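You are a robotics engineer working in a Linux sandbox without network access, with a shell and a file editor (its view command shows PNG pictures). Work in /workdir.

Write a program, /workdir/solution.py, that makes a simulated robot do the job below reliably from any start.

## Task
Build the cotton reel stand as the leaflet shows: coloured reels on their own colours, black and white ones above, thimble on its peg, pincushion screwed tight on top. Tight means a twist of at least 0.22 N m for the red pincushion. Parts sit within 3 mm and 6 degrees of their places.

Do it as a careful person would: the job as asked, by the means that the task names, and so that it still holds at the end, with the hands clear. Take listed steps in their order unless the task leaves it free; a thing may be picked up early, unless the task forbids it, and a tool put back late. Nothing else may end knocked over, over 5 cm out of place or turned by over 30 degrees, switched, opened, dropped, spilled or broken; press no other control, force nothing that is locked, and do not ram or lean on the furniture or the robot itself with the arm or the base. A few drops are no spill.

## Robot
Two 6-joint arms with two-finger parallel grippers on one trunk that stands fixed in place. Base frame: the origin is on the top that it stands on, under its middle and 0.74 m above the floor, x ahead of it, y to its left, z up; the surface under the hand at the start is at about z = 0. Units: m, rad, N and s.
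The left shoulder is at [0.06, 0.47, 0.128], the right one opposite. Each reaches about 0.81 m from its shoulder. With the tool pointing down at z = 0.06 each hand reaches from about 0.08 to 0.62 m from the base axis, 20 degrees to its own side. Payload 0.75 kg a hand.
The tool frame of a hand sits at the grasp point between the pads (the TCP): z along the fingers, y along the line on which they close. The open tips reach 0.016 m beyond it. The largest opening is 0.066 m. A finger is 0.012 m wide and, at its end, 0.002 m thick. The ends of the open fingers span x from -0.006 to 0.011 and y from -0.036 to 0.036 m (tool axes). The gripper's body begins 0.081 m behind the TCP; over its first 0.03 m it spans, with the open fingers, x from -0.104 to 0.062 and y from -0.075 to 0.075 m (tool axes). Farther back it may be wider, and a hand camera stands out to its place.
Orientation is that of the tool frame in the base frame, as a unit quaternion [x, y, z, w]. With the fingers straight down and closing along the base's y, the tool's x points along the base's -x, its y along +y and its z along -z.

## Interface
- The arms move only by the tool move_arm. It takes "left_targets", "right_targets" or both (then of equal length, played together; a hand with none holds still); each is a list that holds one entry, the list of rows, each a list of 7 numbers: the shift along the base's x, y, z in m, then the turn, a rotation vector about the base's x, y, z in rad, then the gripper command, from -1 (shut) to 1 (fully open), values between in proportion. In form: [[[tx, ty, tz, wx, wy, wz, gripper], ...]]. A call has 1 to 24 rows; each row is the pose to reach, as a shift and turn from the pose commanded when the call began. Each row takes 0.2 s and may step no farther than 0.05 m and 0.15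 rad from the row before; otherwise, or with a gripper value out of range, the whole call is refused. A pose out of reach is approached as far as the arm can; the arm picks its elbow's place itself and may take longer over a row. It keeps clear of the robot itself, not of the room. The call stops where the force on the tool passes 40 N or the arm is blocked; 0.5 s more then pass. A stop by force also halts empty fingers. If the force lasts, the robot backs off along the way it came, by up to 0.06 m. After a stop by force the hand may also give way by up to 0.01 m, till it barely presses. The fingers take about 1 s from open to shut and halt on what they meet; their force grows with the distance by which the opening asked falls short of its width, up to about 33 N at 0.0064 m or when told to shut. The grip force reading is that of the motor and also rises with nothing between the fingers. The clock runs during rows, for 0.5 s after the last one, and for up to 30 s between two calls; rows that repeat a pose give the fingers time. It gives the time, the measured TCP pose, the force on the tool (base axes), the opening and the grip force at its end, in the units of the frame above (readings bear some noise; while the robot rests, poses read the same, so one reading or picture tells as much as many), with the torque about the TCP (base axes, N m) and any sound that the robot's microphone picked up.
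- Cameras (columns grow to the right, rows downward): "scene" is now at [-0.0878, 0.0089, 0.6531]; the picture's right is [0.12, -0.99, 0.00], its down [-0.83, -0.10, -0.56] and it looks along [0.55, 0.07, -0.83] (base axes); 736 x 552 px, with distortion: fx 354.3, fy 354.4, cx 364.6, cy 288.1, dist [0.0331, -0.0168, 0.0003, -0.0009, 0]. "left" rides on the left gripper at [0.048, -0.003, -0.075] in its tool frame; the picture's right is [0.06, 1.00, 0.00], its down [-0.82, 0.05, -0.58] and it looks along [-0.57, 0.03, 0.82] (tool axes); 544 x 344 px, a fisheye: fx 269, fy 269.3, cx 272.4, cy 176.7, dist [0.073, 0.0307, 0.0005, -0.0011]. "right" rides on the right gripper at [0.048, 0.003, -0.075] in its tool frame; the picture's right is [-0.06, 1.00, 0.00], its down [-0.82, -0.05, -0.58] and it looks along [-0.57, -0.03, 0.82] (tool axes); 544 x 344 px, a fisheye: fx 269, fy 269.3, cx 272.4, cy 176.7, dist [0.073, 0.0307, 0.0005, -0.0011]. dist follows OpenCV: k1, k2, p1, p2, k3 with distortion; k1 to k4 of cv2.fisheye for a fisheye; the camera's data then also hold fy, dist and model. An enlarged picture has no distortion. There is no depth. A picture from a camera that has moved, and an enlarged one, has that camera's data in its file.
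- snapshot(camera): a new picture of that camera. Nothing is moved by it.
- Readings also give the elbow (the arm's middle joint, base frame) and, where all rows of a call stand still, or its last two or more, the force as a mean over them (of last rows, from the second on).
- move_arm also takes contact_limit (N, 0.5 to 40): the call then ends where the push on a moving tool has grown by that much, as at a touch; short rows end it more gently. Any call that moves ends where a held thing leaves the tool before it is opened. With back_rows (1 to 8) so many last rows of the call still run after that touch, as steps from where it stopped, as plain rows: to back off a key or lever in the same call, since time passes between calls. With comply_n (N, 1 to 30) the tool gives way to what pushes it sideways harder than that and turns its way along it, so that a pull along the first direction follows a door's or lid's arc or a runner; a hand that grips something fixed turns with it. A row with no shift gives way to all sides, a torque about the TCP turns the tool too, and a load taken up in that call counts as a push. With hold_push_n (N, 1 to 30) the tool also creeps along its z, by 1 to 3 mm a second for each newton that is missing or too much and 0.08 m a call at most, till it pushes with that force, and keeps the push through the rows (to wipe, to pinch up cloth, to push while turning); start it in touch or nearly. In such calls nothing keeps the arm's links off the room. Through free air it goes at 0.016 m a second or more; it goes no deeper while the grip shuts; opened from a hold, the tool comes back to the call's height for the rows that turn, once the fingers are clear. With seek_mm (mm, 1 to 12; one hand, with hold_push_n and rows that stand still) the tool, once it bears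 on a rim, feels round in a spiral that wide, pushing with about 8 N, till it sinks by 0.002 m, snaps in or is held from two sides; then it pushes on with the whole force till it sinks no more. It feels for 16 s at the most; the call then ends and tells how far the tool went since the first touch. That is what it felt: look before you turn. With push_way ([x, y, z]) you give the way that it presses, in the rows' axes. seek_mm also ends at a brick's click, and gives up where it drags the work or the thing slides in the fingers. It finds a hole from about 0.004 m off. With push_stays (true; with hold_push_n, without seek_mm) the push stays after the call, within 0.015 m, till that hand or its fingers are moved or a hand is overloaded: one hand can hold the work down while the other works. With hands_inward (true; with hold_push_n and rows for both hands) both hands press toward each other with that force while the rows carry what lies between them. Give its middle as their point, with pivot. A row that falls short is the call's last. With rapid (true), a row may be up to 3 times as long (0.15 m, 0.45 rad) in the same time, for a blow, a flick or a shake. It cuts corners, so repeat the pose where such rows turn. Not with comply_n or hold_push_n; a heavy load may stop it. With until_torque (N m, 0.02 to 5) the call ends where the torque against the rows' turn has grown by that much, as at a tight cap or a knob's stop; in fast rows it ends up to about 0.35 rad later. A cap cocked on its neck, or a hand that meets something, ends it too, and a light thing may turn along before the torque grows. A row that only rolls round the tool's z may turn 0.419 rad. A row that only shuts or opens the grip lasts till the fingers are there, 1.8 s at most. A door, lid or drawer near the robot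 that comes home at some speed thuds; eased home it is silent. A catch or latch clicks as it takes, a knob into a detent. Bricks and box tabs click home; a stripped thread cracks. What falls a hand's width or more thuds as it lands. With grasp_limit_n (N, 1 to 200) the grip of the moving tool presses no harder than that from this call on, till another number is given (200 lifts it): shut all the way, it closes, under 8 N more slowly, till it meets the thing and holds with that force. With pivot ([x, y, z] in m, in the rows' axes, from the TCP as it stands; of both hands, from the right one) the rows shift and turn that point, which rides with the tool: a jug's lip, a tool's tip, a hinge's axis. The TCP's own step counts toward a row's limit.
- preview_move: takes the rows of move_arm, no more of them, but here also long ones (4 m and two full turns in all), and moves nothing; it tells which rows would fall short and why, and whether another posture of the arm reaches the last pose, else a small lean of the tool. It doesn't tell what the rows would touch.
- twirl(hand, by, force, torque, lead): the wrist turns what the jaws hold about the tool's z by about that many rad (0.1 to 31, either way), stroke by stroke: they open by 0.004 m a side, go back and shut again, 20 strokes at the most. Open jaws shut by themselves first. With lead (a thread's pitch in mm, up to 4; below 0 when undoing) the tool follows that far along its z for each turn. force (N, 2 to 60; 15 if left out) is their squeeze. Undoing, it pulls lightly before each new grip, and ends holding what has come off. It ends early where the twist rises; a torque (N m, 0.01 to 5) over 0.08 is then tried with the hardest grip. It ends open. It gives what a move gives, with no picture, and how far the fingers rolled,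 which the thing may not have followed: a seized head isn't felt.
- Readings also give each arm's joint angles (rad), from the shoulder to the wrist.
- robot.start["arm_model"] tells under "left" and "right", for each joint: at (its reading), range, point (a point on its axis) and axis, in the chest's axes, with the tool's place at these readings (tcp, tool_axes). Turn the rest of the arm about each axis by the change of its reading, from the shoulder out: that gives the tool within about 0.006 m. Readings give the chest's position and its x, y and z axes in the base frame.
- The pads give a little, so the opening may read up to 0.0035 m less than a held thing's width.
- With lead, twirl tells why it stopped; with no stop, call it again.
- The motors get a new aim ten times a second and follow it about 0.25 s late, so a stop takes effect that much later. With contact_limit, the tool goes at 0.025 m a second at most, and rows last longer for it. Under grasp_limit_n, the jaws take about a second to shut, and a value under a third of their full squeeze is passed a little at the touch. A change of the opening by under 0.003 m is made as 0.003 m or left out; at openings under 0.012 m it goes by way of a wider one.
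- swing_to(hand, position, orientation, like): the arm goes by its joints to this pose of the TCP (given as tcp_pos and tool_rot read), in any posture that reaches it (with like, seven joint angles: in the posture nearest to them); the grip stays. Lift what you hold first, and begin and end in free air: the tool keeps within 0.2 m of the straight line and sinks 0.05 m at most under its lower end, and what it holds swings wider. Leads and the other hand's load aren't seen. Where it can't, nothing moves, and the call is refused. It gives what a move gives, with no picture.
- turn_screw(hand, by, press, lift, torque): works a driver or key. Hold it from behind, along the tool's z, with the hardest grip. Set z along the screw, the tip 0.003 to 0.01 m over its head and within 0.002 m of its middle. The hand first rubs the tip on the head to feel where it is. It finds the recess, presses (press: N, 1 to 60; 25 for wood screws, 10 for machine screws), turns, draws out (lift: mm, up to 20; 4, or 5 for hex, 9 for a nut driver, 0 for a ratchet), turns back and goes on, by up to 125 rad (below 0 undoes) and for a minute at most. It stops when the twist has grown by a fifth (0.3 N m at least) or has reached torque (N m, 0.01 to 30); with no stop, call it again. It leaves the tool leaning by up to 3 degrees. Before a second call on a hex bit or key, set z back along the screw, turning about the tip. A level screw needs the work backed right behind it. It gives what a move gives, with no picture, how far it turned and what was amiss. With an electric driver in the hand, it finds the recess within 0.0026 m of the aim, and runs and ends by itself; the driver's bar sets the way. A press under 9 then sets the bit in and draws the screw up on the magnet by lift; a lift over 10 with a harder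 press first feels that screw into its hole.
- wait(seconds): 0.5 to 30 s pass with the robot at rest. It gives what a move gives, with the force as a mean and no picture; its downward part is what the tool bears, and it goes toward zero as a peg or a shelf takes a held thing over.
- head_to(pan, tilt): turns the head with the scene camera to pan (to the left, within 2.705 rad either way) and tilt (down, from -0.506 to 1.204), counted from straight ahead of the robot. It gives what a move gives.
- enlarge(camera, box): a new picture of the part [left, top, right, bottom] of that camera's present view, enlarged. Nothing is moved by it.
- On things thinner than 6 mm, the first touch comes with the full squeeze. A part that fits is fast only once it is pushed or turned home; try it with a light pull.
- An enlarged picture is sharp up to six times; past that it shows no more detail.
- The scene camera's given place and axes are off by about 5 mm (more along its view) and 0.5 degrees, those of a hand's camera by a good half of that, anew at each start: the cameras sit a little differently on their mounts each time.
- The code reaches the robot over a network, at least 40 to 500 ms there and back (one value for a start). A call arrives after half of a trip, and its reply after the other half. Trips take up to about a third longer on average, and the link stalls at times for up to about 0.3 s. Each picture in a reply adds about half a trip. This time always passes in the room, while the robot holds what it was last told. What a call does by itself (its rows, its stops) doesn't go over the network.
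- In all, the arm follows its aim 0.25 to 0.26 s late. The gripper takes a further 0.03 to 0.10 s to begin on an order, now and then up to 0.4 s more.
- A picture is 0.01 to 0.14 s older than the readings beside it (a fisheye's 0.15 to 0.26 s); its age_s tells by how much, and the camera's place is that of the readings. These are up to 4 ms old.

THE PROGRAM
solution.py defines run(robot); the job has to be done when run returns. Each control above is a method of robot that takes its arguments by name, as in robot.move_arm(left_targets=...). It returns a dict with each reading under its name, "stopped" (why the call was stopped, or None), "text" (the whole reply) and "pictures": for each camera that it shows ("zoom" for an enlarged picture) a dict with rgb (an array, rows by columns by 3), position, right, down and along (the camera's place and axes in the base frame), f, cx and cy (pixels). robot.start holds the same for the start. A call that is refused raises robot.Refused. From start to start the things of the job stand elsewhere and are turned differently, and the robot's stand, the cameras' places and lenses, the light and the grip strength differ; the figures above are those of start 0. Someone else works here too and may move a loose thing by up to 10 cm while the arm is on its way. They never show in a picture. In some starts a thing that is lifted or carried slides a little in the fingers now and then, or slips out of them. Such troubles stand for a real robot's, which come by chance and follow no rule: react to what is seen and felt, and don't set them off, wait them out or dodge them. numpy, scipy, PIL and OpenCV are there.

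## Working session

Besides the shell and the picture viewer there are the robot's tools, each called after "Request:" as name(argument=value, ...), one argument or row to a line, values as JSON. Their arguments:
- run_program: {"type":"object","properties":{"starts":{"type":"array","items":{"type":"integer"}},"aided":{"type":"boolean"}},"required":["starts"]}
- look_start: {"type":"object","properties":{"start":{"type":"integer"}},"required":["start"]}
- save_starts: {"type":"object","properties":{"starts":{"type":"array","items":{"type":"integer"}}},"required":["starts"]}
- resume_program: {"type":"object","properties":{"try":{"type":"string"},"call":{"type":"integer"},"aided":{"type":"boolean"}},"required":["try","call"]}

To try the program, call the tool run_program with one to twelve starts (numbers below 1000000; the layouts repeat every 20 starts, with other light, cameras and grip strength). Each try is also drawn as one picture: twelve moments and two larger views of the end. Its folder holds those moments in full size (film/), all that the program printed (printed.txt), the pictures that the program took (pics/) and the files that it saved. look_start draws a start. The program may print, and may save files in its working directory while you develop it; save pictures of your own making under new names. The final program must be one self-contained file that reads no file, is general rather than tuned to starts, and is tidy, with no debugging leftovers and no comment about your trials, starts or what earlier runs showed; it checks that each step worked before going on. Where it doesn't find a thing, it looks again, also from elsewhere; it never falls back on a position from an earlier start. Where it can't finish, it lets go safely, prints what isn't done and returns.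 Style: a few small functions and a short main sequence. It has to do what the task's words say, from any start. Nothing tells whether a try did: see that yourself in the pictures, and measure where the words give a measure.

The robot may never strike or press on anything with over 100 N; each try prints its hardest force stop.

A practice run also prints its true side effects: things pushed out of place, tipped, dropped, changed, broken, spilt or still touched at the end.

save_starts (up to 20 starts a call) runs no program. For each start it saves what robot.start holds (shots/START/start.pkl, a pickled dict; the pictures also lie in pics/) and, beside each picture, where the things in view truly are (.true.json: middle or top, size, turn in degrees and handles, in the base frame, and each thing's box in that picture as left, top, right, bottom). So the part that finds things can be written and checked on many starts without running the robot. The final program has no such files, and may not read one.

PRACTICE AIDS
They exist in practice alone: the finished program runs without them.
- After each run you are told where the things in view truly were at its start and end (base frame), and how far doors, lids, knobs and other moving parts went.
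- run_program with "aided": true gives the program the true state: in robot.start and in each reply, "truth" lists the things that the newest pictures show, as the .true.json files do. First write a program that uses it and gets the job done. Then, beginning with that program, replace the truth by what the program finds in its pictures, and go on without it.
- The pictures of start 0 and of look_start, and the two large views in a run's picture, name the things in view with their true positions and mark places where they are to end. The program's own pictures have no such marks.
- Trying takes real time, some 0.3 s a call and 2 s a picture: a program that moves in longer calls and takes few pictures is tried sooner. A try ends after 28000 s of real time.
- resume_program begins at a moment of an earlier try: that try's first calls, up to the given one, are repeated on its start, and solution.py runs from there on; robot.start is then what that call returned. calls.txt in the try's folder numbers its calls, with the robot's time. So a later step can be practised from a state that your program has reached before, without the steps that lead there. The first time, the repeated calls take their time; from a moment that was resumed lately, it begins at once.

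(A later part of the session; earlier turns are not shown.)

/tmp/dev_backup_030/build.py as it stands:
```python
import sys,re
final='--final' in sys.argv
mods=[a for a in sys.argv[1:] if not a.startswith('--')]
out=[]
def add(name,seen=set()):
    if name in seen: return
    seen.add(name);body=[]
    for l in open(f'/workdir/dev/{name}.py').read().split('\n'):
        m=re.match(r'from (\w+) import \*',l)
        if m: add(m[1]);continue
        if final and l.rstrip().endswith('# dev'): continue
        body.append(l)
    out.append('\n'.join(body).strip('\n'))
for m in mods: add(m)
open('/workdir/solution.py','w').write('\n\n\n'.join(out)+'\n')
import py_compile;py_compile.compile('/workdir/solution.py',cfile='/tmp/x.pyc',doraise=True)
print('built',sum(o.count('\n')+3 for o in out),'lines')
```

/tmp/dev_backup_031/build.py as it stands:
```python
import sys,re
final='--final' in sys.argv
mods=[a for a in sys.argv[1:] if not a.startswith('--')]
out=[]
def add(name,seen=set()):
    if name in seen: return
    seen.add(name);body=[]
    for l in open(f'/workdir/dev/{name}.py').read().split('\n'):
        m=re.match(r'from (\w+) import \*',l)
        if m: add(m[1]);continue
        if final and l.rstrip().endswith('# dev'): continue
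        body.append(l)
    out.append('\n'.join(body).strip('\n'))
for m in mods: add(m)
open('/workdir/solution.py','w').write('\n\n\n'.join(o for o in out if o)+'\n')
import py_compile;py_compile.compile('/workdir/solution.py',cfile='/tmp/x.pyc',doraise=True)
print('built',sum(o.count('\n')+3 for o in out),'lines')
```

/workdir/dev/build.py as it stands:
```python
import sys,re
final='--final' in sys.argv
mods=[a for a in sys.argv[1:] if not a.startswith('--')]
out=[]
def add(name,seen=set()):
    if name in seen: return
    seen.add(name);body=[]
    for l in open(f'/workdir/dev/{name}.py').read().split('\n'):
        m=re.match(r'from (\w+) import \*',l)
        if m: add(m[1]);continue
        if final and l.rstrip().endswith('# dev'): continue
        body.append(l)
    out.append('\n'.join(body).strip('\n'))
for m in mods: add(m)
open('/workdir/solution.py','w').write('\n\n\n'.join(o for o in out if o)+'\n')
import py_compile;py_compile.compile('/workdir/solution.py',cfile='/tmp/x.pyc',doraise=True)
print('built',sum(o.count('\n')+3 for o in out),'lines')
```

View /tmp/m.jpg

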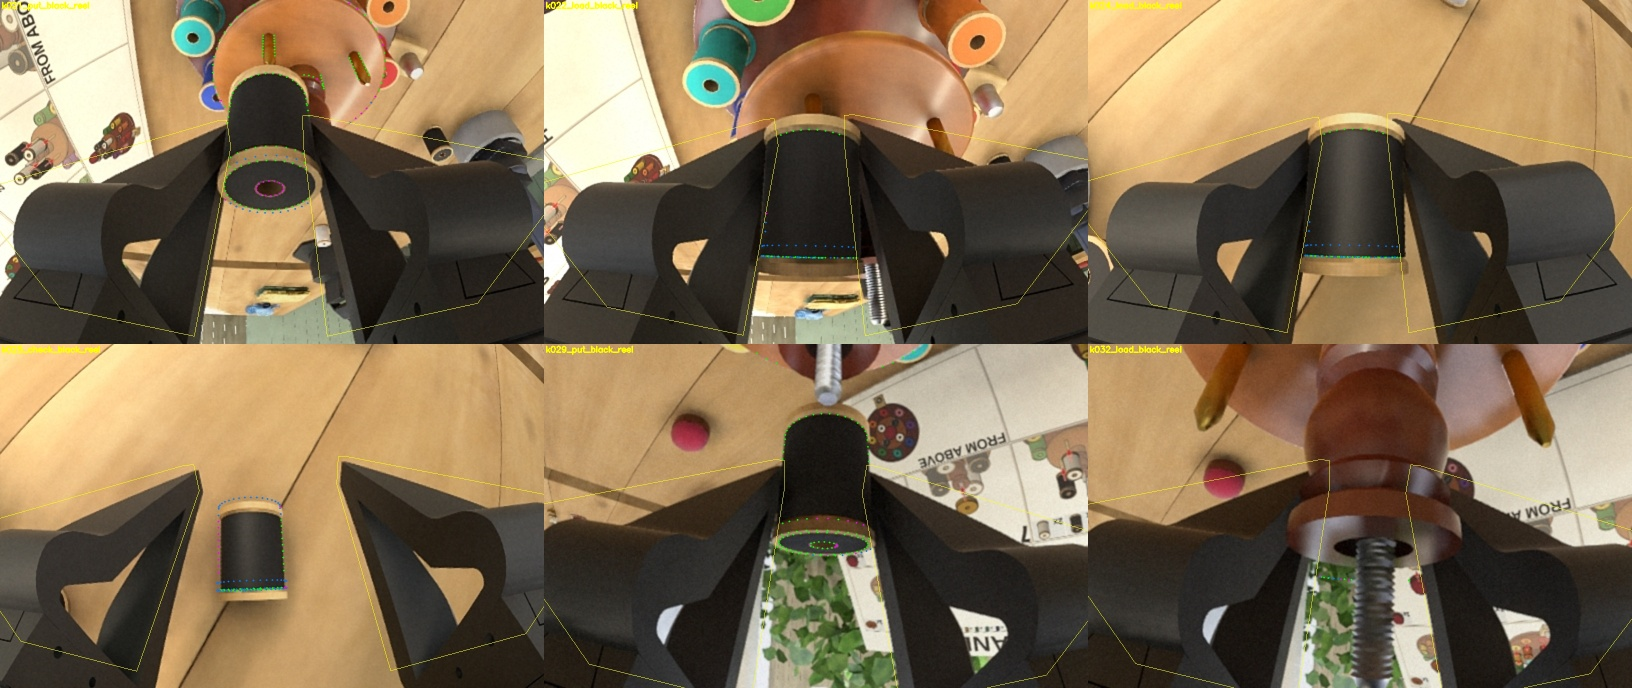

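```bash
cd /workdir; python3 dev/build.py job; python3 dev/mock.py 0 103 1000 2>&1 | tail -5 | cut -c1-200; df -h /workdir | tail -1
```

```text
built 1745 lines
0 cpu 32 robot 855 calls 413 thi:l20 lon:r36 yel:l20 gre:l20 gre:r20 tea:r28 blu:l20 pur:l20 pin:l10 red:l20 ora:r20 tie:r10 tie:l20 sho:r28 bla:l20 whi:l20 bla:l20 whi:r20 was:l20 pin:r28 [screw left
The stand is built and the pincushion is tight.
103 cpu 17 robot 808 calls 380 thi:r20 lon:l36 yel:r20 gre:r20 tea:l20 blu:l20 pur:r10 pin:r20 [ route 22 1] red:r20 ora:l20 tie:l10 sho:l20 bla:r20 whi:l36 bla:r44 whi:r20 was:r20 pin:l20 [screw righ
The stand is built and the pincushion is tight.
1000 cpu 16 robot 775 calls 370 thi:l20 lon:r28 yel:r20 [ route 30 0.9104364701040086] gre:r20 tea:r20 blu:l20 pur:l20 pin:l20 red:l20 ora:r20 tie:r20 sho:r20 bla:l36 whi:l36 bla:l20 whi:l44 was:l28 p
/dev/vda        252G   11G   71G  13% /
```

Request:
run_program(
  starts=[80,81,82,83,84,85,86,87,88,89],
)

```text
start 80: the program ran to its end; ended at 1129 s after 635 calls; force stops 0; side effects: none; picture: runs/034_start80/film.png
truly, at the start (base frame, m): reel stand foot middle [0.391, 0.033, 0.087], turned -102.0 degrees; red cotton reel middle [0.508, 0.268, 0.021], turned 13.0 degrees; orange cotton reel middle [0.145, -0.08, 0.021], turned -51.0 degrees; yellow cotton reel middle [0.291, 0.26, 0.021], turned -156.0 degrees; green cotton reel middle [0.289, 0.413, 0.021], turned -131.0 degrees; teal cotton reel middle [0.358, -0.214, 0.021], turned -87.0 degrees; blue cotton reel middle [0.463, 0.389, 0.021], turned 77.0 degrees; purple cotton reel middle [0.366, 0.406, 0.021], turned -116.0 degrees; pink cotton reel middle [0.202, 0.334, 0.021], turned -28.0 degrees; white cotton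 reel middle [0.407, -0.233, 0.021], turned -88.0 degrees; black cotton reel middle [0.371, 0.342, 0.021], turned -131.0 degrees; white cotton reel middle [0.149, 0.254, 0.021], turned -8.0 degrees; black cotton reel middle [0.626, 0.316, 0.021], turned 108.0 degrees; silver thimble middle [0.457, 0.258, 0.012], turned 74.0 degrees; long turned pillar middle [0.466, -0.192, 0.034], turned -172.0 degrees; round tier middle [0.159, -0.286, 0.02], turned -8.0 degrees
truly, at the end (base frame, m): reel stand foot middle [0.391, 0.034, 0.087], turned -102.0 degrees; red cotton reel middle [0.337, 0.045, 0.043], turned -11.0 degrees; orange cotton reel middle [0.347, -0.011, 0.043], turned -78.0 degrees; yellow cotton reel middle [0.394, -0.043, 0.043], turned -122.0 degrees; green cotton reel middle [0.451, -0.032, 0.043], turned 146.0 degrees; teal cotton reel middle [0.483, 0.015, 0.043], turned -55.0 degrees; blue cotton reel middle [0.471, 0.071, 0.043], turned 22.0 degrees; purple cotton reel middle [0.424, 0.102, 0.043], turned -146.0 degrees; pink cotton reel middle [0.368, 0.092, 0.043], turned 6.0 degrees; white cotton reel middle [0.38, 0.008, 0.121], turned -68.0 degrees; black cotton reel middle [0.431, 0.0, 0.121], turned -170.0 degrees; white cotton reel middle [0.44, 0.051, 0.121], turned -48.0 degrees; black cotton reel middle [0.388, 0.061, 0.121], turned 97.0 degrees; silver thimble middle [0.293, 0.053, 0.034], turned 48.0 degrees; long turned pillar middle [0.41, 0.029, 0.056], turned -154.0 degrees; round tier middle [0.41, 0.03, 0.11], turned 80.0 degrees
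The stand is built and the pincushion is tight.

start 81: the program ran to its end; ended at 921 s after 582 calls; force stops 0; side effects: none; picture: runs/034_start81/film.png
truly, at the start (base frame, m): reel stand foot middle [0.311, -0.041, 0.087], turned -87.0 degrees; red cotton reel middle [0.086, 0.125, 0.021], turned -49.0 degrees; orange cotton reel middle [0.383, -0.37, 0.021], turned 165.0 degrees; yellow cotton reel middle [0.14, -0.024, 0.021], turned -56.0 degrees; green cotton reel middle [0.116, 0.2, 0.021], turned -12.0 degrees; teal cotton reel middle [0.433, -0.218, 0.021], turned -78.0 degrees; blue cotton reel middle [0.479, -0.099, 0.021], turned -42.0 degrees; purple cotton reel middle [0.328, 0.262, 0.021], turned 74.0 degrees; pink cotton reel middle [0.334, 0.156, 0.021], turned 26.0 degrees; white cotton reel middle [0.395, -0.282, 0.021], turned 136.0 degrees; black cotton reel middle [0.148, 0.053, 0.021], turned -64.0 degrees; white cotton reel middle [0.188, 0.28, 0.021], turned 18.0 degrees; black cotton reel middle [0.442, 0.228, 0.021], turned -167.0 degrees; silver thimble middle [0.194, 0.233, 0.012], turned 12.0 degrees; long turned pillar middle [0.477, 0.056, 0.034], turned -179.0 degrees; round tier middle [0.2, -0.32, 0.02], turned 22.0 degrees
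truly, at the end (base frame, m): reel stand foot middle [0.313, -0.043, 0.087], turned -87.0 degrees; red cotton reel middle [0.259, -0.046, 0.043], turned -80.0 degrees; orange cotton reel middle [0.283, -0.097, 0.043], turned -151.0 degrees; yellow cotton reel middle [0.337, -0.117, 0.043], turned -84.0 degrees; green cotton reel middle [0.387, -0.093, 0.043], turned -59.0 degrees; teal cotton reel middle [0.406, -0.04, 0.043], turned -1.0 degrees; blue cotton reel middle [0.382, 0.013, 0.043], turned -1.0 degrees; purple cotton reel middle [0.33, 0.032, 0.043], turned 48.0 degrees; pink cotton reel middle [0.278, 0.008, 0.043], turned 14.0 degrees; white cotton reel middle [0.308, -0.07, 0.121], turned 171.0 degrees; black cotton reel middle [0.361, -0.068, 0.121], turned -22.0 degrees; white cotton reel middle [0.358, -0.015, 0.121], turned -29.0 degrees; black cotton reel middle [0.306, -0.016, 0.121], turned 164.0 degrees; silver thimble middle [0.213, -0.049, 0.034], turned 1.0 degrees; long turned pillar middle [0.332, -0.043, 0.056], turned 161.0 degrees; round tier middle [0.333, -0.042, 0.11], turned 93.0 degrees
Setback: the white reel is not where it was.
The stand is built and the pincushion is tight.

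start 82: the program ran to its end; ended at 1131 s after 566 calls; force stops 0; side effects: none; picture: runs/034_start82/film.png
truly, at the start (base frame, m): reel stand foot middle [0.346, 0.005, 0.087], turned 7.0 degrees; red cotton reel middle [0.592, 0.328, 0.021], turned 7.0 degrees; orange cotton reel middle [0.127, -0.17, 0.021], turned 154.0 degrees; yellow cotton reel middle [0.49, 0.131, 0.021], turned -1.0 degrees; green cotton reel middle [0.252, 0.347, 0.021], turned -109.0 degrees; teal cotton reel middle [0.465, -0.298, 0.021], turned -110.0 degrees; blue cotton reel middle [0.199, 0.118, 0.021], turned 24.0 degrees; purple cotton reel middle [0.43, 0.312, 0.021], turned 84.0 degrees; pink cotton reel middle [0.186, 0.219, 0.021], turned -171.0 degrees; white cotton reel middle [0.523, -0.331, 0.021], turned 64.0 degrees; black cotton reel middle [0.373, 0.304, 0.021], turned -128.0 degrees; white cotton reel middle [0.417, 0.207, 0.021], turned -114.0 degrees; black cotton reel middle [0.496, -0.04, 0.021], turned -166.0 degrees; silver thimble middle [0.302, 0.266, 0.012], turned -94.0 degrees; long turned pillar middle [0.585, -0.36, 0.034], turned -15.0 degrees; round tier middle [0.319, -0.414, 0.02], turned -7.0 degrees
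truly, at the end (base frame, m): reel stand foot middle [0.346, 0.008, 0.087], turned 4.0 degrees; red cotton reel middle [0.349, -0.046, 0.043], turned -35.0 degrees; orange cotton reel middle [0.401, -0.02, 0.043], turned 137.0 degrees; yellow cotton reel middle [0.419, 0.033, 0.043], turned -70.0 degrees; green cotton reel middle [0.392, 0.085, 0.043], turned -132.0 degrees; teal cotton reel middle [0.34, 0.101, 0.043], turned -102.0 degrees; blue cotton reel middle [0.289, 0.077, 0.043], turned 28.0 degrees; purple cotton reel middle [0.271, 0.023, 0.043], turned 30.0 degrees; pink cotton reel middle [0.295, -0.027, 0.043], turned -135.0 degrees; white cotton reel middle [0.372, 0.002, 0.121], turned 156.0 degrees; black cotton reel middle [0.37, 0.055, 0.121], turned 157.0 degrees; white cotton reel middle [0.318, 0.054, 0.121], turned -143.0 degrees; black cotton reel middle [0.318, 0.0, 0.121], turned -168.0 degrees; silver thimble middle [0.353, -0.093, 0.034], turned -105.0 degrees; long turned pillar middle [0.344, 0.028, 0.056], turned 17.0 degrees; round tier middle [0.345, 0.028, 0.11], turned 92.0 degrees
The stand is built and the pincushion is tight.

start 83: the program ran to its end; ended at 1296 s after 676 calls; force stops 0; side effects: none; picture: runs/034_start83/film.png
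truly, at the start (base frame, m): reel stand foot middle [0.306, 0.0, 0.087], turned -90.0 degrees; red cotton reel middle [0.281, 0.175, 0.021], turned -171.0 degrees; orange cotton reel middle [0.364, -0.142, 0.021], turned -3.0 degrees; yellow cotton reel middle [0.422, 0.318, 0.021], turned 108.0 degrees; green cotton reel middle [0.312, 0.374, 0.021], turned -179.0 degrees; teal cotton reel middle [0.462, -0.118, 0.021], turned -52.0 degrees; blue cotton reel middle [0.131, -0.072, 0.021], turned 144.0 degrees; purple cotton reel middle [0.237, 0.403, 0.021], turned 77.0 degrees; pink cotton reel middle [0.107, 0.165, 0.021], turned -46.0 degrees; white cotton reel middle [0.478, 0.104, 0.021], turned -116.0 degrees; black cotton reel middle [0.196, 0.131, 0.021], turned 95.0 degrees; white cotton reel middle [0.107, 0.223, 0.021], turned -172.0 degrees; black cotton reel middle [0.111, 0.328, 0.021], turned 24.0 degrees; silver thimble middle [0.383, 0.164, 0.012], turned 108.0 degrees; long turned pillar middle [0.466, -0.316, 0.034], turned 87.0 degrees; round tier middle [0.182, -0.312, 0.02], turned -94.0 degrees
truly, at the end (base frame, m): reel stand foot middle [0.306, 0.0, 0.087], turned -90.0 degrees; red cotton reel middle [0.252, 0.002, 0.043], turned 175.0 degrees; orange cotton reel middle [0.273, -0.052, 0.043], turned 12.0 degrees; yellow cotton reel middle [0.325, -0.074, 0.043], turned 140.0 degrees; green cotton reel middle [0.378, -0.053, 0.043], turned -133.0 degrees; teal cotton reel middle [0.4, 0.001, 0.043], turned 5.0 degrees; blue cotton reel middle [0.378, 0.052, 0.043], turned 174.0 degrees; purple cotton reel middle [0.327, 0.075, 0.043], turned 62.0 degrees; pink cotton reel middle [0.274, 0.053, 0.043], turned -24.0 degrees;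 white cotton reel middle [0.352, 0.027, 0.121], turned -176.0 degrees; black cotton reel middle [0.352, -0.024, 0.121], turned 142.0 degrees; white cotton reel middle [0.301, -0.026, 0.121], turned 165.0 degrees; black cotton reel middle [0.299, 0.026, 0.121], turned -111.0 degrees; silver thimble middle [0.206, 0.001, 0.034], turned 78.0 degrees; long turned pillar middle [0.326, 0.0, 0.056], turned 132.0 degrees; round tier middle [0.326, 0.001, 0.11], turned -89.0 degrees
The stand is built and the pincushion is tight.

start 84: the program ran to its end; ended at 936 s after 566 calls; force stops 0; side effects: none; picture: runs/034_start84/film.png
truly, at the start (base frame, m): reel stand foot middle [0.368, -0.047, 0.087], turned -90.0 degrees; red cotton reel middle [0.408, 0.15, 0.021], turned -19.0 degrees; orange cotton reel middle [0.41, -0.31, 0.021], turned 127.0 degrees; yellow cotton reel middle [0.178, -0.207, 0.021], turned -26.0 degrees; green cotton reel middle [0.324, 0.261, 0.021], turned -42.0 degrees; teal cotton reel middle [0.522, -0.113, 0.021], turned -10.0 degrees; blue cotton reel middle [0.102, 0.178, 0.021], turned -111.0 degrees; purple cotton reel middle [0.096, 0.07, 0.021], turned 169.0 degrees; pink cotton reel middle [0.525, 0.28, 0.021], turned 96.0 degrees; white cotton reel middle [0.418, -0.233, 0.021], turned -22.0 degrees; black cotton reel middle [0.184, 0.241, 0.021], turned 0.0 degrees; white cotton reel middle [0.265, 0.325, 0.021], turned 57.0 degrees; black cotton reel middle [0.387, 0.237, 0.021], turned -149.0 degrees; silver thimble middle [0.102, -0.005, 0.012], turned 172.0 degrees; long turned pillar middle [0.474, -0.329, 0.034], turned 154.0 degrees; round tier middle [0.278, -0.436, 0.02], turned -51.0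 degrees
truly, at the end (base frame, m): reel stand foot middle [0.368, -0.049, 0.087], turned -91.0 degrees; red cotton reel middle [0.314, -0.048, 0.043], turned -40.0 degrees; orange cotton reel middle [0.333, -0.101, 0.043], turned 158.0 degrees; yellow cotton reel middle [0.385, -0.123, 0.043], turned -40.0 degrees; green cotton reel middle [0.438, -0.103, 0.043], turned -85.0 degrees; teal cotton reel middle [0.461, -0.052, 0.043], turned 69.0 degrees; blue cotton reel middle [0.441, 0.001, 0.043], turned -95.0 degrees; purple cotton reel middle [0.389, 0.024, 0.043], turned -169.0 degrees; pink cotton reel middle [0.336, 0.005, 0.043], turned 64.0 degrees; white cotton reel middle [0.361, -0.074, 0.121], turned -9.0 degrees; black cotton reel middle [0.412, -0.076, 0.121], turned 47.0 degrees; white cotton reel middle [0.414, -0.024, 0.121], turned 21.0 degrees; black cotton reel middle [0.362, -0.023, 0.121], turned -169.0 degrees; silver thimble middle [0.268, -0.046, 0.034], turned 69.0 degrees; long turned pillar middle [0.388, -0.049, 0.056], turned -158.0 degrees; round tier middle [0.387, -0.049, 0.11], turned -2.0 degrees
The stand is built and the pincushion is tight.

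start 85: the program ran to its end; ended at 1154 s after 591 calls; force stops 0; side effects: none; picture: runs/034_start85/film.png
truly, at the start (base frame, m): reel stand foot middle [0.355, 0.05, 0.087], turned -90.0 degrees; red cotton reel middle [0.511, 0.086, 0.021], turned 16.0 degrees; orange cotton reel middle [0.142, -0.124, 0.021], turned 170.0 degrees; yellow cotton reel middle [0.293, 0.429, 0.021], turned -39.0 degrees; green cotton reel middle [0.387, 0.195, 0.021], turned 128.0 degrees; teal cotton reel middle [0.41, -0.125, 0.021], turned 54.0 degrees; blue cotton reel middle [0.576, 0.395, 0.021], turned 144.0 degrees; purple cotton reel middle [0.442, 0.365, 0.021], turned 87.0 degrees; pink cotton reel middle [0.284, 0.223, 0.021], turned -69.0 degrees; white cotton reel middle [0.375, -0.35, 0.021], turned -176.0 degrees; black cotton reel middle [0.367, 0.292, 0.021], turned 132.0 degrees; white cotton reel middle [0.48, 0.224, 0.021], turned -113.0 degrees; black cotton reel middle [0.217, 0.351, 0.021], turned -68.0 degrees; silver thimble middle [0.504, 0.279, 0.012], turned -66.0 degrees; long turned pillar middle [0.094, 0.025, 0.034], turned 25.0 degrees; round tier middle [0.25, -0.251, 0.02], turned 168.0 degrees
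truly, at the end (base frame, m): reel stand foot middle [0.352, 0.052, 0.087], turned -91.0 degrees; red cotton reel middle [0.298, 0.054, 0.043], turned -1.0 degrees; orange cotton reel middle [0.319, -0.001, 0.043], turned 154.0 degrees; yellow cotton reel middle [0.37, -0.022, 0.043], turned -91.0 degrees; green cotton reel middle [0.423, -0.003, 0.043], turned 97.0 degrees; teal cotton reel middle [0.446, 0.05, 0.043], turned 15.0 degrees; blue cotton reel middle [0.425, 0.102, 0.043], turned 97.0 degrees; purple cotton reel middle [0.373, 0.126, 0.043], turned 62.0 degrees; pink cotton reel middle [0.32, 0.104, 0.043], turned -88.0 degrees; white cotton reel middle [0.344, 0.025, 0.121], turned -133.0 degrees; black cotton reel middle [0.396, 0.025, 0.121], turned 117.0 degrees; white cotton reel middle [0.399, 0.077, 0.121], turned 155.0 degrees; black cotton reel middle [0.346, 0.077, 0.121], turned -69.0 degrees; silver thimble middle [0.252, 0.054, 0.034], turned -99.0 degrees; long turned pillar middle [0.372, 0.052, 0.056], turned 45.0 degrees; round tier middle [0.371, 0.051, 0.11], turned 179.0 degrees
The stand is built and the pincushion is tight.

start 86: the program ran to its end; ended at 958 s after 585 calls; force stops 0; side effects: none; picture: runs/034_start86/film.png
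truly, at the start (base frame, m): reel stand foot middle [0.333, -0.024, 0.087], turned -82.0 degrees; red cotton reel middle [0.471, 0.383, 0.021], turned 108.0 degrees; orange cotton reel middle [0.1, 0.033, 0.021], turned 42.0 degrees; yellow cotton reel middle [0.062, 0.324, 0.021], turned -141.0 degrees; green cotton reel middle [0.319, 0.163, 0.021], turned 145.0 degrees; teal cotton reel middle [0.284, -0.223, 0.021], turned 22.0 degrees; blue cotton reel middle [0.115, 0.094, 0.021], turned -151.0 degrees; purple cotton reel middle [0.22, 0.268, 0.021], turned 22.0 degrees; pink cotton reel middle [0.152, 0.208, 0.021], turned -121.0 degrees; white cotton reel middle [0.365, -0.455, 0.021], turned 134.0 degrees; black cotton reel middle [0.468, 0.24, 0.021], turned 104.0 degrees; white cotton reel middle [0.282, 0.253, 0.021], turned -90.0 degrees; black cotton reel middle [0.366, 0.316, 0.021], turned -109.0 degrees; silver thimble middle [0.281, 0.307, 0.012], turned -18.0 degrees; long turned pillar middle [0.11, -0.117, 0.034], turned 166.0 degrees; round tier middle [0.093, -0.283, 0.02], turned -103.0 degrees
truly, at the end (base frame, m): reel stand foot middle [0.333, -0.024, 0.087], turned -82.0 degrees; red cotton reel middle [0.279, -0.03, 0.043], turned 56.0 degrees; orange cotton reel middle [0.307, -0.08, 0.043], turned -22.0 degrees; yellow cotton reel middle [0.362, -0.095, 0.043], turned -177.0 degrees; green cotton reel middle [0.411, -0.066, 0.043], turned 137.0 degrees; teal cotton reel middle [0.425, -0.011, 0.043], turned 90.0 degrees; blue cotton reel middle [0.396, 0.039, 0.043], turned -127.0 degrees; purple cotton reel middle [0.342, 0.053, 0.043], turned 16.0 degrees; pink cotton reel middle [0.294, 0.024, 0.043], turned -96.0 degrees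; white cotton reel middle [0.331, -0.051, 0.121], turned -171.0 degrees; black cotton reel middle [0.383, -0.042, 0.121], turned 104.0 degrees; white cotton reel middle [0.375, 0.009, 0.121], turned -135.0 degrees; black cotton reel middle [0.322, 0.001, 0.121], turned -125.0 degrees; silver thimble middle [0.234, -0.039, 0.034], turned -54.0 degrees; long turned pillar middle [0.353, -0.02, 0.056], turned -162.0 degrees; round tier middle [0.352, -0.021, 0.11], turned -81.0 degrees
The stand is built and the pincushion is tight.

start 87: the program ran to its end; ended at 1094 s after 593 calls; force stops 0; side effects: none; picture: runs/034_start87/film.png
truly, at the start (base frame, m): reel stand foot middle [0.273, 0.05, 0.087], turned -92.0 degrees; red cotton reel middle [0.221, 0.248, 0.021], turned -158.0 degrees; orange cotton reel middle [0.482, -0.337, 0.021], turned -90.0 degrees; yellow cotton reel middle [0.348, 0.316, 0.021], turned 137.0 degrees; green cotton reel middle [0.068, 0.136, 0.021], turned -49.0 degrees; teal cotton reel middle [0.466, -0.027, 0.021], turned 98.0 degrees; blue cotton reel middle [0.199, 0.434, 0.021], turned 49.0 degrees; purple cotton reel middle [0.45, 0.182, 0.021], turned -2.0 degrees; pink cotton reel middle [0.409, 0.338, 0.021], turned 17.0 degrees; white cotton reel middle [0.29, -0.156, 0.021], turned 69.0 degrees; black cotton reel middle [0.268, 0.44, 0.021], turned 115.0 degrees; white cotton reel middle [0.289, 0.256, 0.021], turned -96.0 degrees; black cotton reel middle [0.069, 0.203, 0.021], turned -162.0 degrees; silver thimble middle [0.48, 0.349, 0.012], turned 100.0 degrees; long turned pillar middle [0.361, -0.274, 0.034], turned -102.0 degrees; round tier middle [0.242, -0.362, 0.02], turned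 112.0 degrees
truly, at the end (base frame, m): reel stand foot middle [0.272, 0.051, 0.087], turned -93.0 degrees; red cotton reel middle [0.217, 0.053, 0.043], turned -179.0 degrees; orange cotton reel middle [0.236, -0.001, 0.043], turned -34.0 degrees; yellow cotton reel middle [0.288, -0.025, 0.043], turned -179.0 degrees; green cotton reel middle [0.341, -0.005, 0.043], turned -114.0 degrees; teal cotton reel middle [0.365, 0.046, 0.043], turned 156.0 degrees; blue cotton reel middle [0.345, 0.101, 0.043], turned 33.0 degrees; purple cotton reel middle [0.294, 0.125, 0.043], turned -29.0 degrees; pink cotton reel middle [0.241, 0.106, 0.043], turned -27.0 degrees; white cotton reel middle [0.262, 0.025, 0.121], turned 63.0 degrees; black cotton reel middle [0.266, 0.078, 0.121], turned 71.0 degrees; white cotton reel middle [0.318, 0.074, 0.121], turned -163.0 degrees; black cotton reel middle [0.315, 0.022, 0.121], turned -165.0 degrees; silver thimble middle [0.172, 0.056, 0.034], turned 36.0 degrees; round tier middle [0.291, 0.05, 0.11], turned 176.0 degrees; short turned pillar middle [0.291, 0.049, 0.134], turned 163.0 degrees
Setback: the green reel is not where it was.
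The stand is built and the pincushion is tight.

start 88: the program ran to its end; ended at 1108 s after 577 calls; force stops 0; side effects: none; picture: runs/034_start88/film.png
truly, at the start (base frame, m): reel stand foot middle [0.307, -0.082, 0.087], turned -91.0 degrees; red cotton reel middle [0.27, 0.239, 0.021], turned 101.0 degrees; orange cotton reel middle [0.302, -0.278, 0.021], turned -106.0 degrees; yellow cotton reel middle [0.093, 0.157, 0.021], turned 141.0 degrees; green cotton reel middle [0.02, 0.272, 0.021], turned 15.0 degrees; teal cotton reel middle [0.395, -0.239, 0.021], turned 23.0 degrees; blue cotton reel middle [0.095, 0.262, 0.021], turned -65.0 degrees; purple cotton reel middle [0.165, 0.258, 0.021], turned 23.0 degrees; pink cotton reel middle [0.352, 0.066, 0.021], turned -73.0 degrees; white cotton reel middle [0.194, -0.229, 0.021], turned 83.0 degrees; black cotton reel middle [0.09, 0.019, 0.021], turned 17.0 degrees; white cotton reel middle [0.144, 0.333, 0.021], turned 12.0 degrees; black cotton reel middle [0.187, 0.078, 0.021], turned -119.0 degrees; silver thimble middle [0.38, 0.146, 0.012], turned 136.0 degrees; long turned pillar middle [0.065, -0.223, 0.034], turned -133.0 degrees; round tier middle [0.251, -0.418, 0.02], turned 99.0 degrees
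truly, at the end (base frame, m): reel stand foot middle [0.307, -0.079, 0.087], turned -93.0 degrees; red cotton reel middle [0.252, -0.076, 0.043], turned 67.0 degrees; orange cotton reel middle [0.271, -0.13, 0.043], turned -95.0 degrees; yellow cotton reel middle [0.323, -0.154, 0.043], turned 107.0 degrees; green cotton reel middle [0.376, -0.135, 0.043], turned 21.0 degrees; teal cotton reel middle [0.4, -0.084, 0.043], turned 99.0 degrees; blue cotton reel middle [0.381, -0.03, 0.043], turned -53.0 degrees; purple cotton reel middle [0.331, -0.007, 0.043], turned 20.0 degrees; pink cotton reel middle [0.277, -0.024, 0.043], turned -75.0 degrees; white cotton reel middle [0.353, -0.055, 0.121], turned 49.0 degrees; black cotton reel middle [0.302, -0.052, 0.121], turned 138.0 degrees; white cotton reel middle [0.299, -0.104, 0.121], turned 137.0 degrees; black cotton reel middle [0.351, -0.107, 0.121], turned -46.0 degrees; silver thimble middle [0.207, -0.074, 0.034], turned 105.0 degrees; long turned pillar middle [0.326, -0.08, 0.056], turned -159.0 degrees; round tier middle [0.326, -0.08, 0.11], turned 177.0 degrees
The stand is built and the pincushion is tight.

start 89: the program ran to its end; ended at 1077 s after 584 calls; force stops 0; side effects: none; picture: runs/034_start89/film.png
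truly, at the start (base frame, m): reel stand foot middle [0.314, -0.092, 0.087], turned -91.0 degrees; red cotton reel middle [0.242, 0.161, 0.021], turned 40.0 degrees; orange cotton reel middle [0.335, -0.268, 0.021], turned -152.0 degrees; yellow cotton reel middle [0.09, -0.135, 0.021], turned -2.0 degrees; green cotton reel middle [0.469, -0.005, 0.021], turned 158.0 degrees; teal cotton reel middle [0.244, -0.289, 0.021], turned -67.0 degrees; blue cotton reel middle [0.455, 0.218, 0.021], turned 161.0 degrees; purple cotton reel middle [0.225, 0.221, 0.021], turned -139.0 degrees; pink cotton reel middle [0.12, -0.062, 0.021], turned -125.0 degrees; white cotton reel middle [0.439, -0.356, 0.021], turned -85.0 degrees; black cotton reel middle [0.331, 0.107, 0.021], turned 162.0 degrees; white cotton reel middle [0.299, 0.258, 0.021], turned 106.0 degrees; black cotton reel middle [0.499, 0.135, 0.021], turned 90.0 degrees; silver thimble middle [0.467, -0.252, 0.012], turned -56.0 degrees; long turned pillar middle [0.472, -0.124, 0.034], turned -48.0 degrees; round tier middle [0.25, -0.41, 0.02], turned 154.0 degrees
truly, at the end (base frame, m): reel stand foot middle [0.314, -0.092, 0.087], turned -93.0 degrees; red cotton reel middle [0.26, -0.089, 0.043], turned 29.0 degrees; orange cotton reel middle [0.279, -0.142, 0.043], turned -137.0 degrees; yellow cotton reel middle [0.329, -0.167, 0.043], turned -51.0 degrees; green cotton reel middle [0.383, -0.148, 0.043], turned -133.0 degrees; teal cotton reel middle [0.407, -0.097, 0.043], turned -9.0 degrees; blue cotton reel middle [0.388, -0.044, 0.043], turned 127.0 degrees; purple cotton reel middle [0.337, -0.018, 0.043], turned -136.0 degrees; pink cotton reel middle [0.284, -0.037, 0.043], turned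 -99.0 degrees; white cotton reel middle [0.361, -0.07, 0.121], turned -45.0 degrees; black cotton reel middle [0.357, -0.122, 0.121], turned -152.0 degrees; white cotton reel middle [0.304, -0.116, 0.121], turned 53.0 degrees; black cotton reel middle [0.31, -0.063, 0.121], turned 81.0 degrees; silver thimble middle [0.213, -0.085, 0.034], turned -13.0 degrees; long turned pillar middle [0.333, -0.093, 0.056], turned -38.0 degrees; round tier middle [0.333, -0.093, 0.11], turned -96.0 degrees
Setback: the orange reel was not gripped.
The stand is built and the pincushion is tight.
```

```bash
cd /workdir; for d in runs/034_*; do echo "${d#runs/} tries:$(grep -c ' stand ' $d/log.txt) heights:$(grep ' height ' $d/log.txt | awk '{printf "%s ",$3}') twist:$(grep ' creep ' $d/log.txt | tail -2 | awk '{printf "%s ",$4}') maxF:$(grep ' down \[' $d/log.txt | grep -v 'put down' | sed 's/.*\[//;s/\]//' | awk '{if($3>m)m=$3}END{print m}') $(grep -h 'TROUBLE\|STOP\|SOUND\|TEXT' $d/log.txt | cut -c6-70 | tr '\n' ';')"; done; python3 - <<'E'
from PIL import Image
im=Image.open('/workdir/runs/034_start80/film.png');print(im.size)
E
ls runs/034_start80 | grep -v "^k\|state" ; cat runs/034_start80/printed.txt | tail -5 | cut -c1-300
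```

```text
034_start80 tries:18 heights:166.60 165.75 165.70 165.49 165.17 164.82 164.39 164.03 163.49 163.17 162.91 162.63  twist:0.37 0.47  maxF:9.9 STOP 595 move_arm stopped in row 19 (left hand): the torque grew ;
034_start81 tries:18 heights:166.55 165.82 165.55 163.72 162.90 162.55  twist:0.33 0.42  maxF:14.2 TROUBLE Trouble('the white reel is not where it was') call 414;STOP 549 move_arm stopped in row 15 (right hand): the torque grew;
034_start82 tries:18 heights:166.68 166.32 165.48 164.98 164.38 163.34 163.02 162.96  twist:0.36 0.48  maxF:7.8 STOP 533 move_arm stopped in row 3 (left hand): the torque grew b;
034_start83 tries:28 heights:166.38 166.07 165.90 165.17 164.75 164.51 164.08 163.53 163.12 162.81 162.57  twist:0.35 0.41  maxF:15. STOP 642 move_arm stopped in row 4 (left hand): the torque grew b;
034_start84 tries:18 heights:166.77 165.86 165.58 165.25 164.51 164.13 163.63 162.98  twist:0.32 0.41  maxF:8.7 STOP 536 move_arm stopped in row 6 (right hand): the torque grew ;
034_start85 tries:18 heights:166.75 166.40 165.60 165.50 164.82 163.92 163.91 163.38  twist:0.37 0.40  maxF:5.7 STOP 551 move_arm stopped in row 13 (left hand): the torque grew ;
034_start86 tries:18 heights:166.86 166.84 166.64 166.15 165.61 165.11 164.82 164.12 163.89 163.60  twist:0.37 0.39  maxF:6.9 STOP 553 move_arm stopped in row 20 (right hand): the torque grew;
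034_start87 tries:18 heights:166.58 165.98 165.15 164.46 163.57 162.99  twist:0.37 0.46  maxF:8. TROUBLE Trouble('the green reel is not where it was') call 137;STOP 558 move_arm stopped in row 18 (left hand): the torque grew ;
034_start88 tries:18 heights:167.18 166.74 165.99 164.59 164.04 163.72  twist:0.36 0.47  maxF:7. STOP 547 move_arm stopped in row 6 (right hand): the torque grew ;
034_start89 tries:18 heights:167.18 166.51 165.91 165.11 164.35 163.86  twist:0.39 0.43  maxF:7.4 TROUBLE Trouble('the orange reel was not gripped') call 265;STOP 545 move_arm stopped in row 7 (right hand): the torque grew ;
(1280, 1000)
calls.txt
film
film.png
first.pkl
log.txt
pics
printed.txt
solution.py
The stand is built and the pincushion is tight.
```

View /workdir/runs/034_start89/film.png

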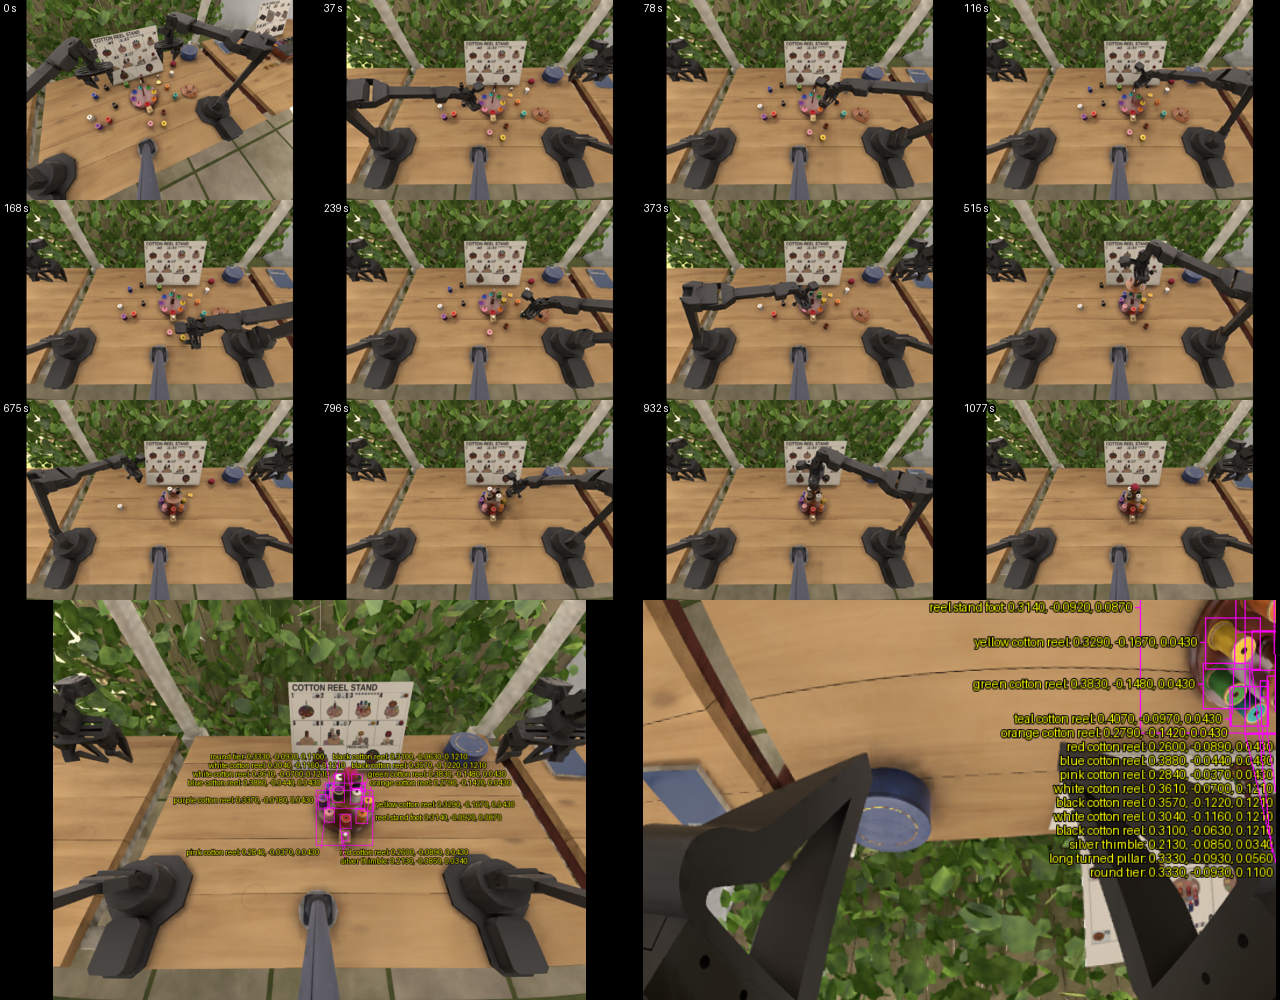

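```bash
cd /workdir && ls runs | tail -15 && wc -l solution.py dev/*.py | tail -30 && cut -c1-170 runs/034_start83/log.txt | grep -n -i -E "stand|setback|miss|again|try" | head -70
```

```text
031_start72
031_start76
031_start77
032_start69
033_start68
034_start80
034_start81
034_start82
034_start83
034_start84
034_start85
034_start86
034_start87
034_start88
034_start89
    68 dev/devlog.py
     5 dev/ed.py
   398 dev/job.py
    99 dev/kin.py
    12 dev/mk_layouts.py
    21 dev/mk_layouts2.py
    31 dev/mk_random.py
    74 dev/mock.py
    14 dev/mont.py
    12 dev/moves.py
   190 dev/parts.py
   133 dev/plan.py
    12 dev/plot.py
     7 dev/st.py
    12 dev/stats.py
   171 dev/survey.py
    23 dev/t_col.py
    21 dev/t_feas.py
    26 dev/t_find.py
    21 dev/t_load.py
    18 dev/t_spots.py
    20 dev/t_sur.py
   290 dev/vis.py
    17 dev/x_collect.py
    44 dev/x_prev.py
     7 dev/x_res.py
    46 dev/x_screw.py
    21 dev/x_servo.py
    27 dev/x_stroke.py
  4344 total
6:  36 survey 18 missing [] k001
31:  99   stand 0.79 [-0.2 -0.4  0.1 -0.   0.  -0. ] k020
43: 128   stand 0.00 [0. 0. 0. 0. 0. 0.] k024
61: 183   stand 0.65 [ 0.2  0.2 -0.9  0.2  0.1  0.4] k028
75: 222   stand 0.55 [ 0.4  0.2 -0.3  0.  -0.   0.2] k032
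84: 245    miss [-4.   6.1 -8.  -0.9  1.   0.2]
89: 258   stand 0.58 [-0.4 -0.8  0.3  0.   0.1 -0.4] k036
100: 292    miss [ 3.3  2.   8.2 -0.3 -0.3 -0. ]
103: 295   stand 0.60 [ 0.2 -0.  -0.5  0.  -0.   0. ] k040
114: 327    miss [-1.3 -1.   9.3 -0.4 -0.2 -0.1]
117: 331   stand 0.62 [-0.2  0.5 -0.7 -0.  -0.   0.2] k044
130: 359   stand 0.51 [-0.4  0.1 -0.1 -0.1 -0.   0.2] k048
143: 401   stand 0.56 [ 0.1  0.2 -0.3 -0.   0.  -0. ] k052
156: 434   stand 0.51 [-0.   0.2 -0.7  0.1 -0.  -0.3] k056
167: 456    miss [-1.7  1.6 -8.9 -0.5  0.4 -0.1]
170: 464   stand 0.66 [ 0.2 -0.4 -0.1  0.  -0.   0.3] k060
175: 483   stand 0.64 [ 0.2 -0.4 -0.1  0.  -0.   0.3] k062
190: 544   stand 0.46 [-0.9  0.7 -0.1 -0.  -0.  -0. ] k066
200: 575    miss [-0.9  1.7 13.3  1.  -0.2 -0.2]
202: 577    miss [ -0.6  -2.6 -16.5  -1.5   0.1  -0. ]
206: 592   stand 0.56 [ 0.8 -0.4 -0.1  0.   0.   1.5] k070
211: 611   stand 0.58 [ 1.3  0.2 -0.   0.   0.   2.7] k072
218: 642   stand 0.51 [ 0.5 -0.4 -0.1  0.   0.   1.1] k076
223: 668   stand 0.53 [ 0.4 -0.4 -0.   0.   0.   0.5] k078
228: 692   stand 0.52 [ 0.1 -0.8 -0.   0.   0.   0.3] k080
233: 713   stand 0.50 [ 0.2 -0.8  0.   0.  -0.   0.6] k082
238: 735   stand 0.52 [ 0.2 -0.7 -0.   0.   0.   0.4] k084
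243: 759   stand 0.52 [ 0.5 -0.4 -0.   0.   0.   0.9] k086
248: 779   stand 0.50 [ 0.2 -0.6 -0.   0.  -0.   0.6] k088
253: 801   stand 0.51 [ 0.4 -0.7 -0.   0.   0.   0.6] k090
266: 852   stand 0.55 [-1.2  1.2  0.1 -0.  -0.   1.8] k094
279: 900   stand 0.55 [-1.1 -1.3 -0.   0.  -0.   2.7] k098
288: 942    miss [  2.   -4.6 -19.   -2.    0.3   0.2]
293: 956   stand 0.31 [ 0.9 -0.6 -0.   0.   0.   1.3] k102
303: 996    miss [-2.5  0.6 -7.8  0.5  0.8  0.2]
307:1010   stand 0.44 [ 0.4  0.7 -0.2 -0.   0.   0.1] k106
319:1051   stand 0.35 [-0.8  0.1 -0.2 -0.  -0.1  0. ] k110
329:1115    miss [-2.1 -3.5  6.9 -0.1 -0.3  0.1]
331:1117    miss [ -0.3   3.2 -18.6   1.4   0.6   0.2]
342:1219    miss [ 0.4 -0.  -8.5  0.4  0.4 -0.1]
389:1699 survey 0 missing [] k124
```

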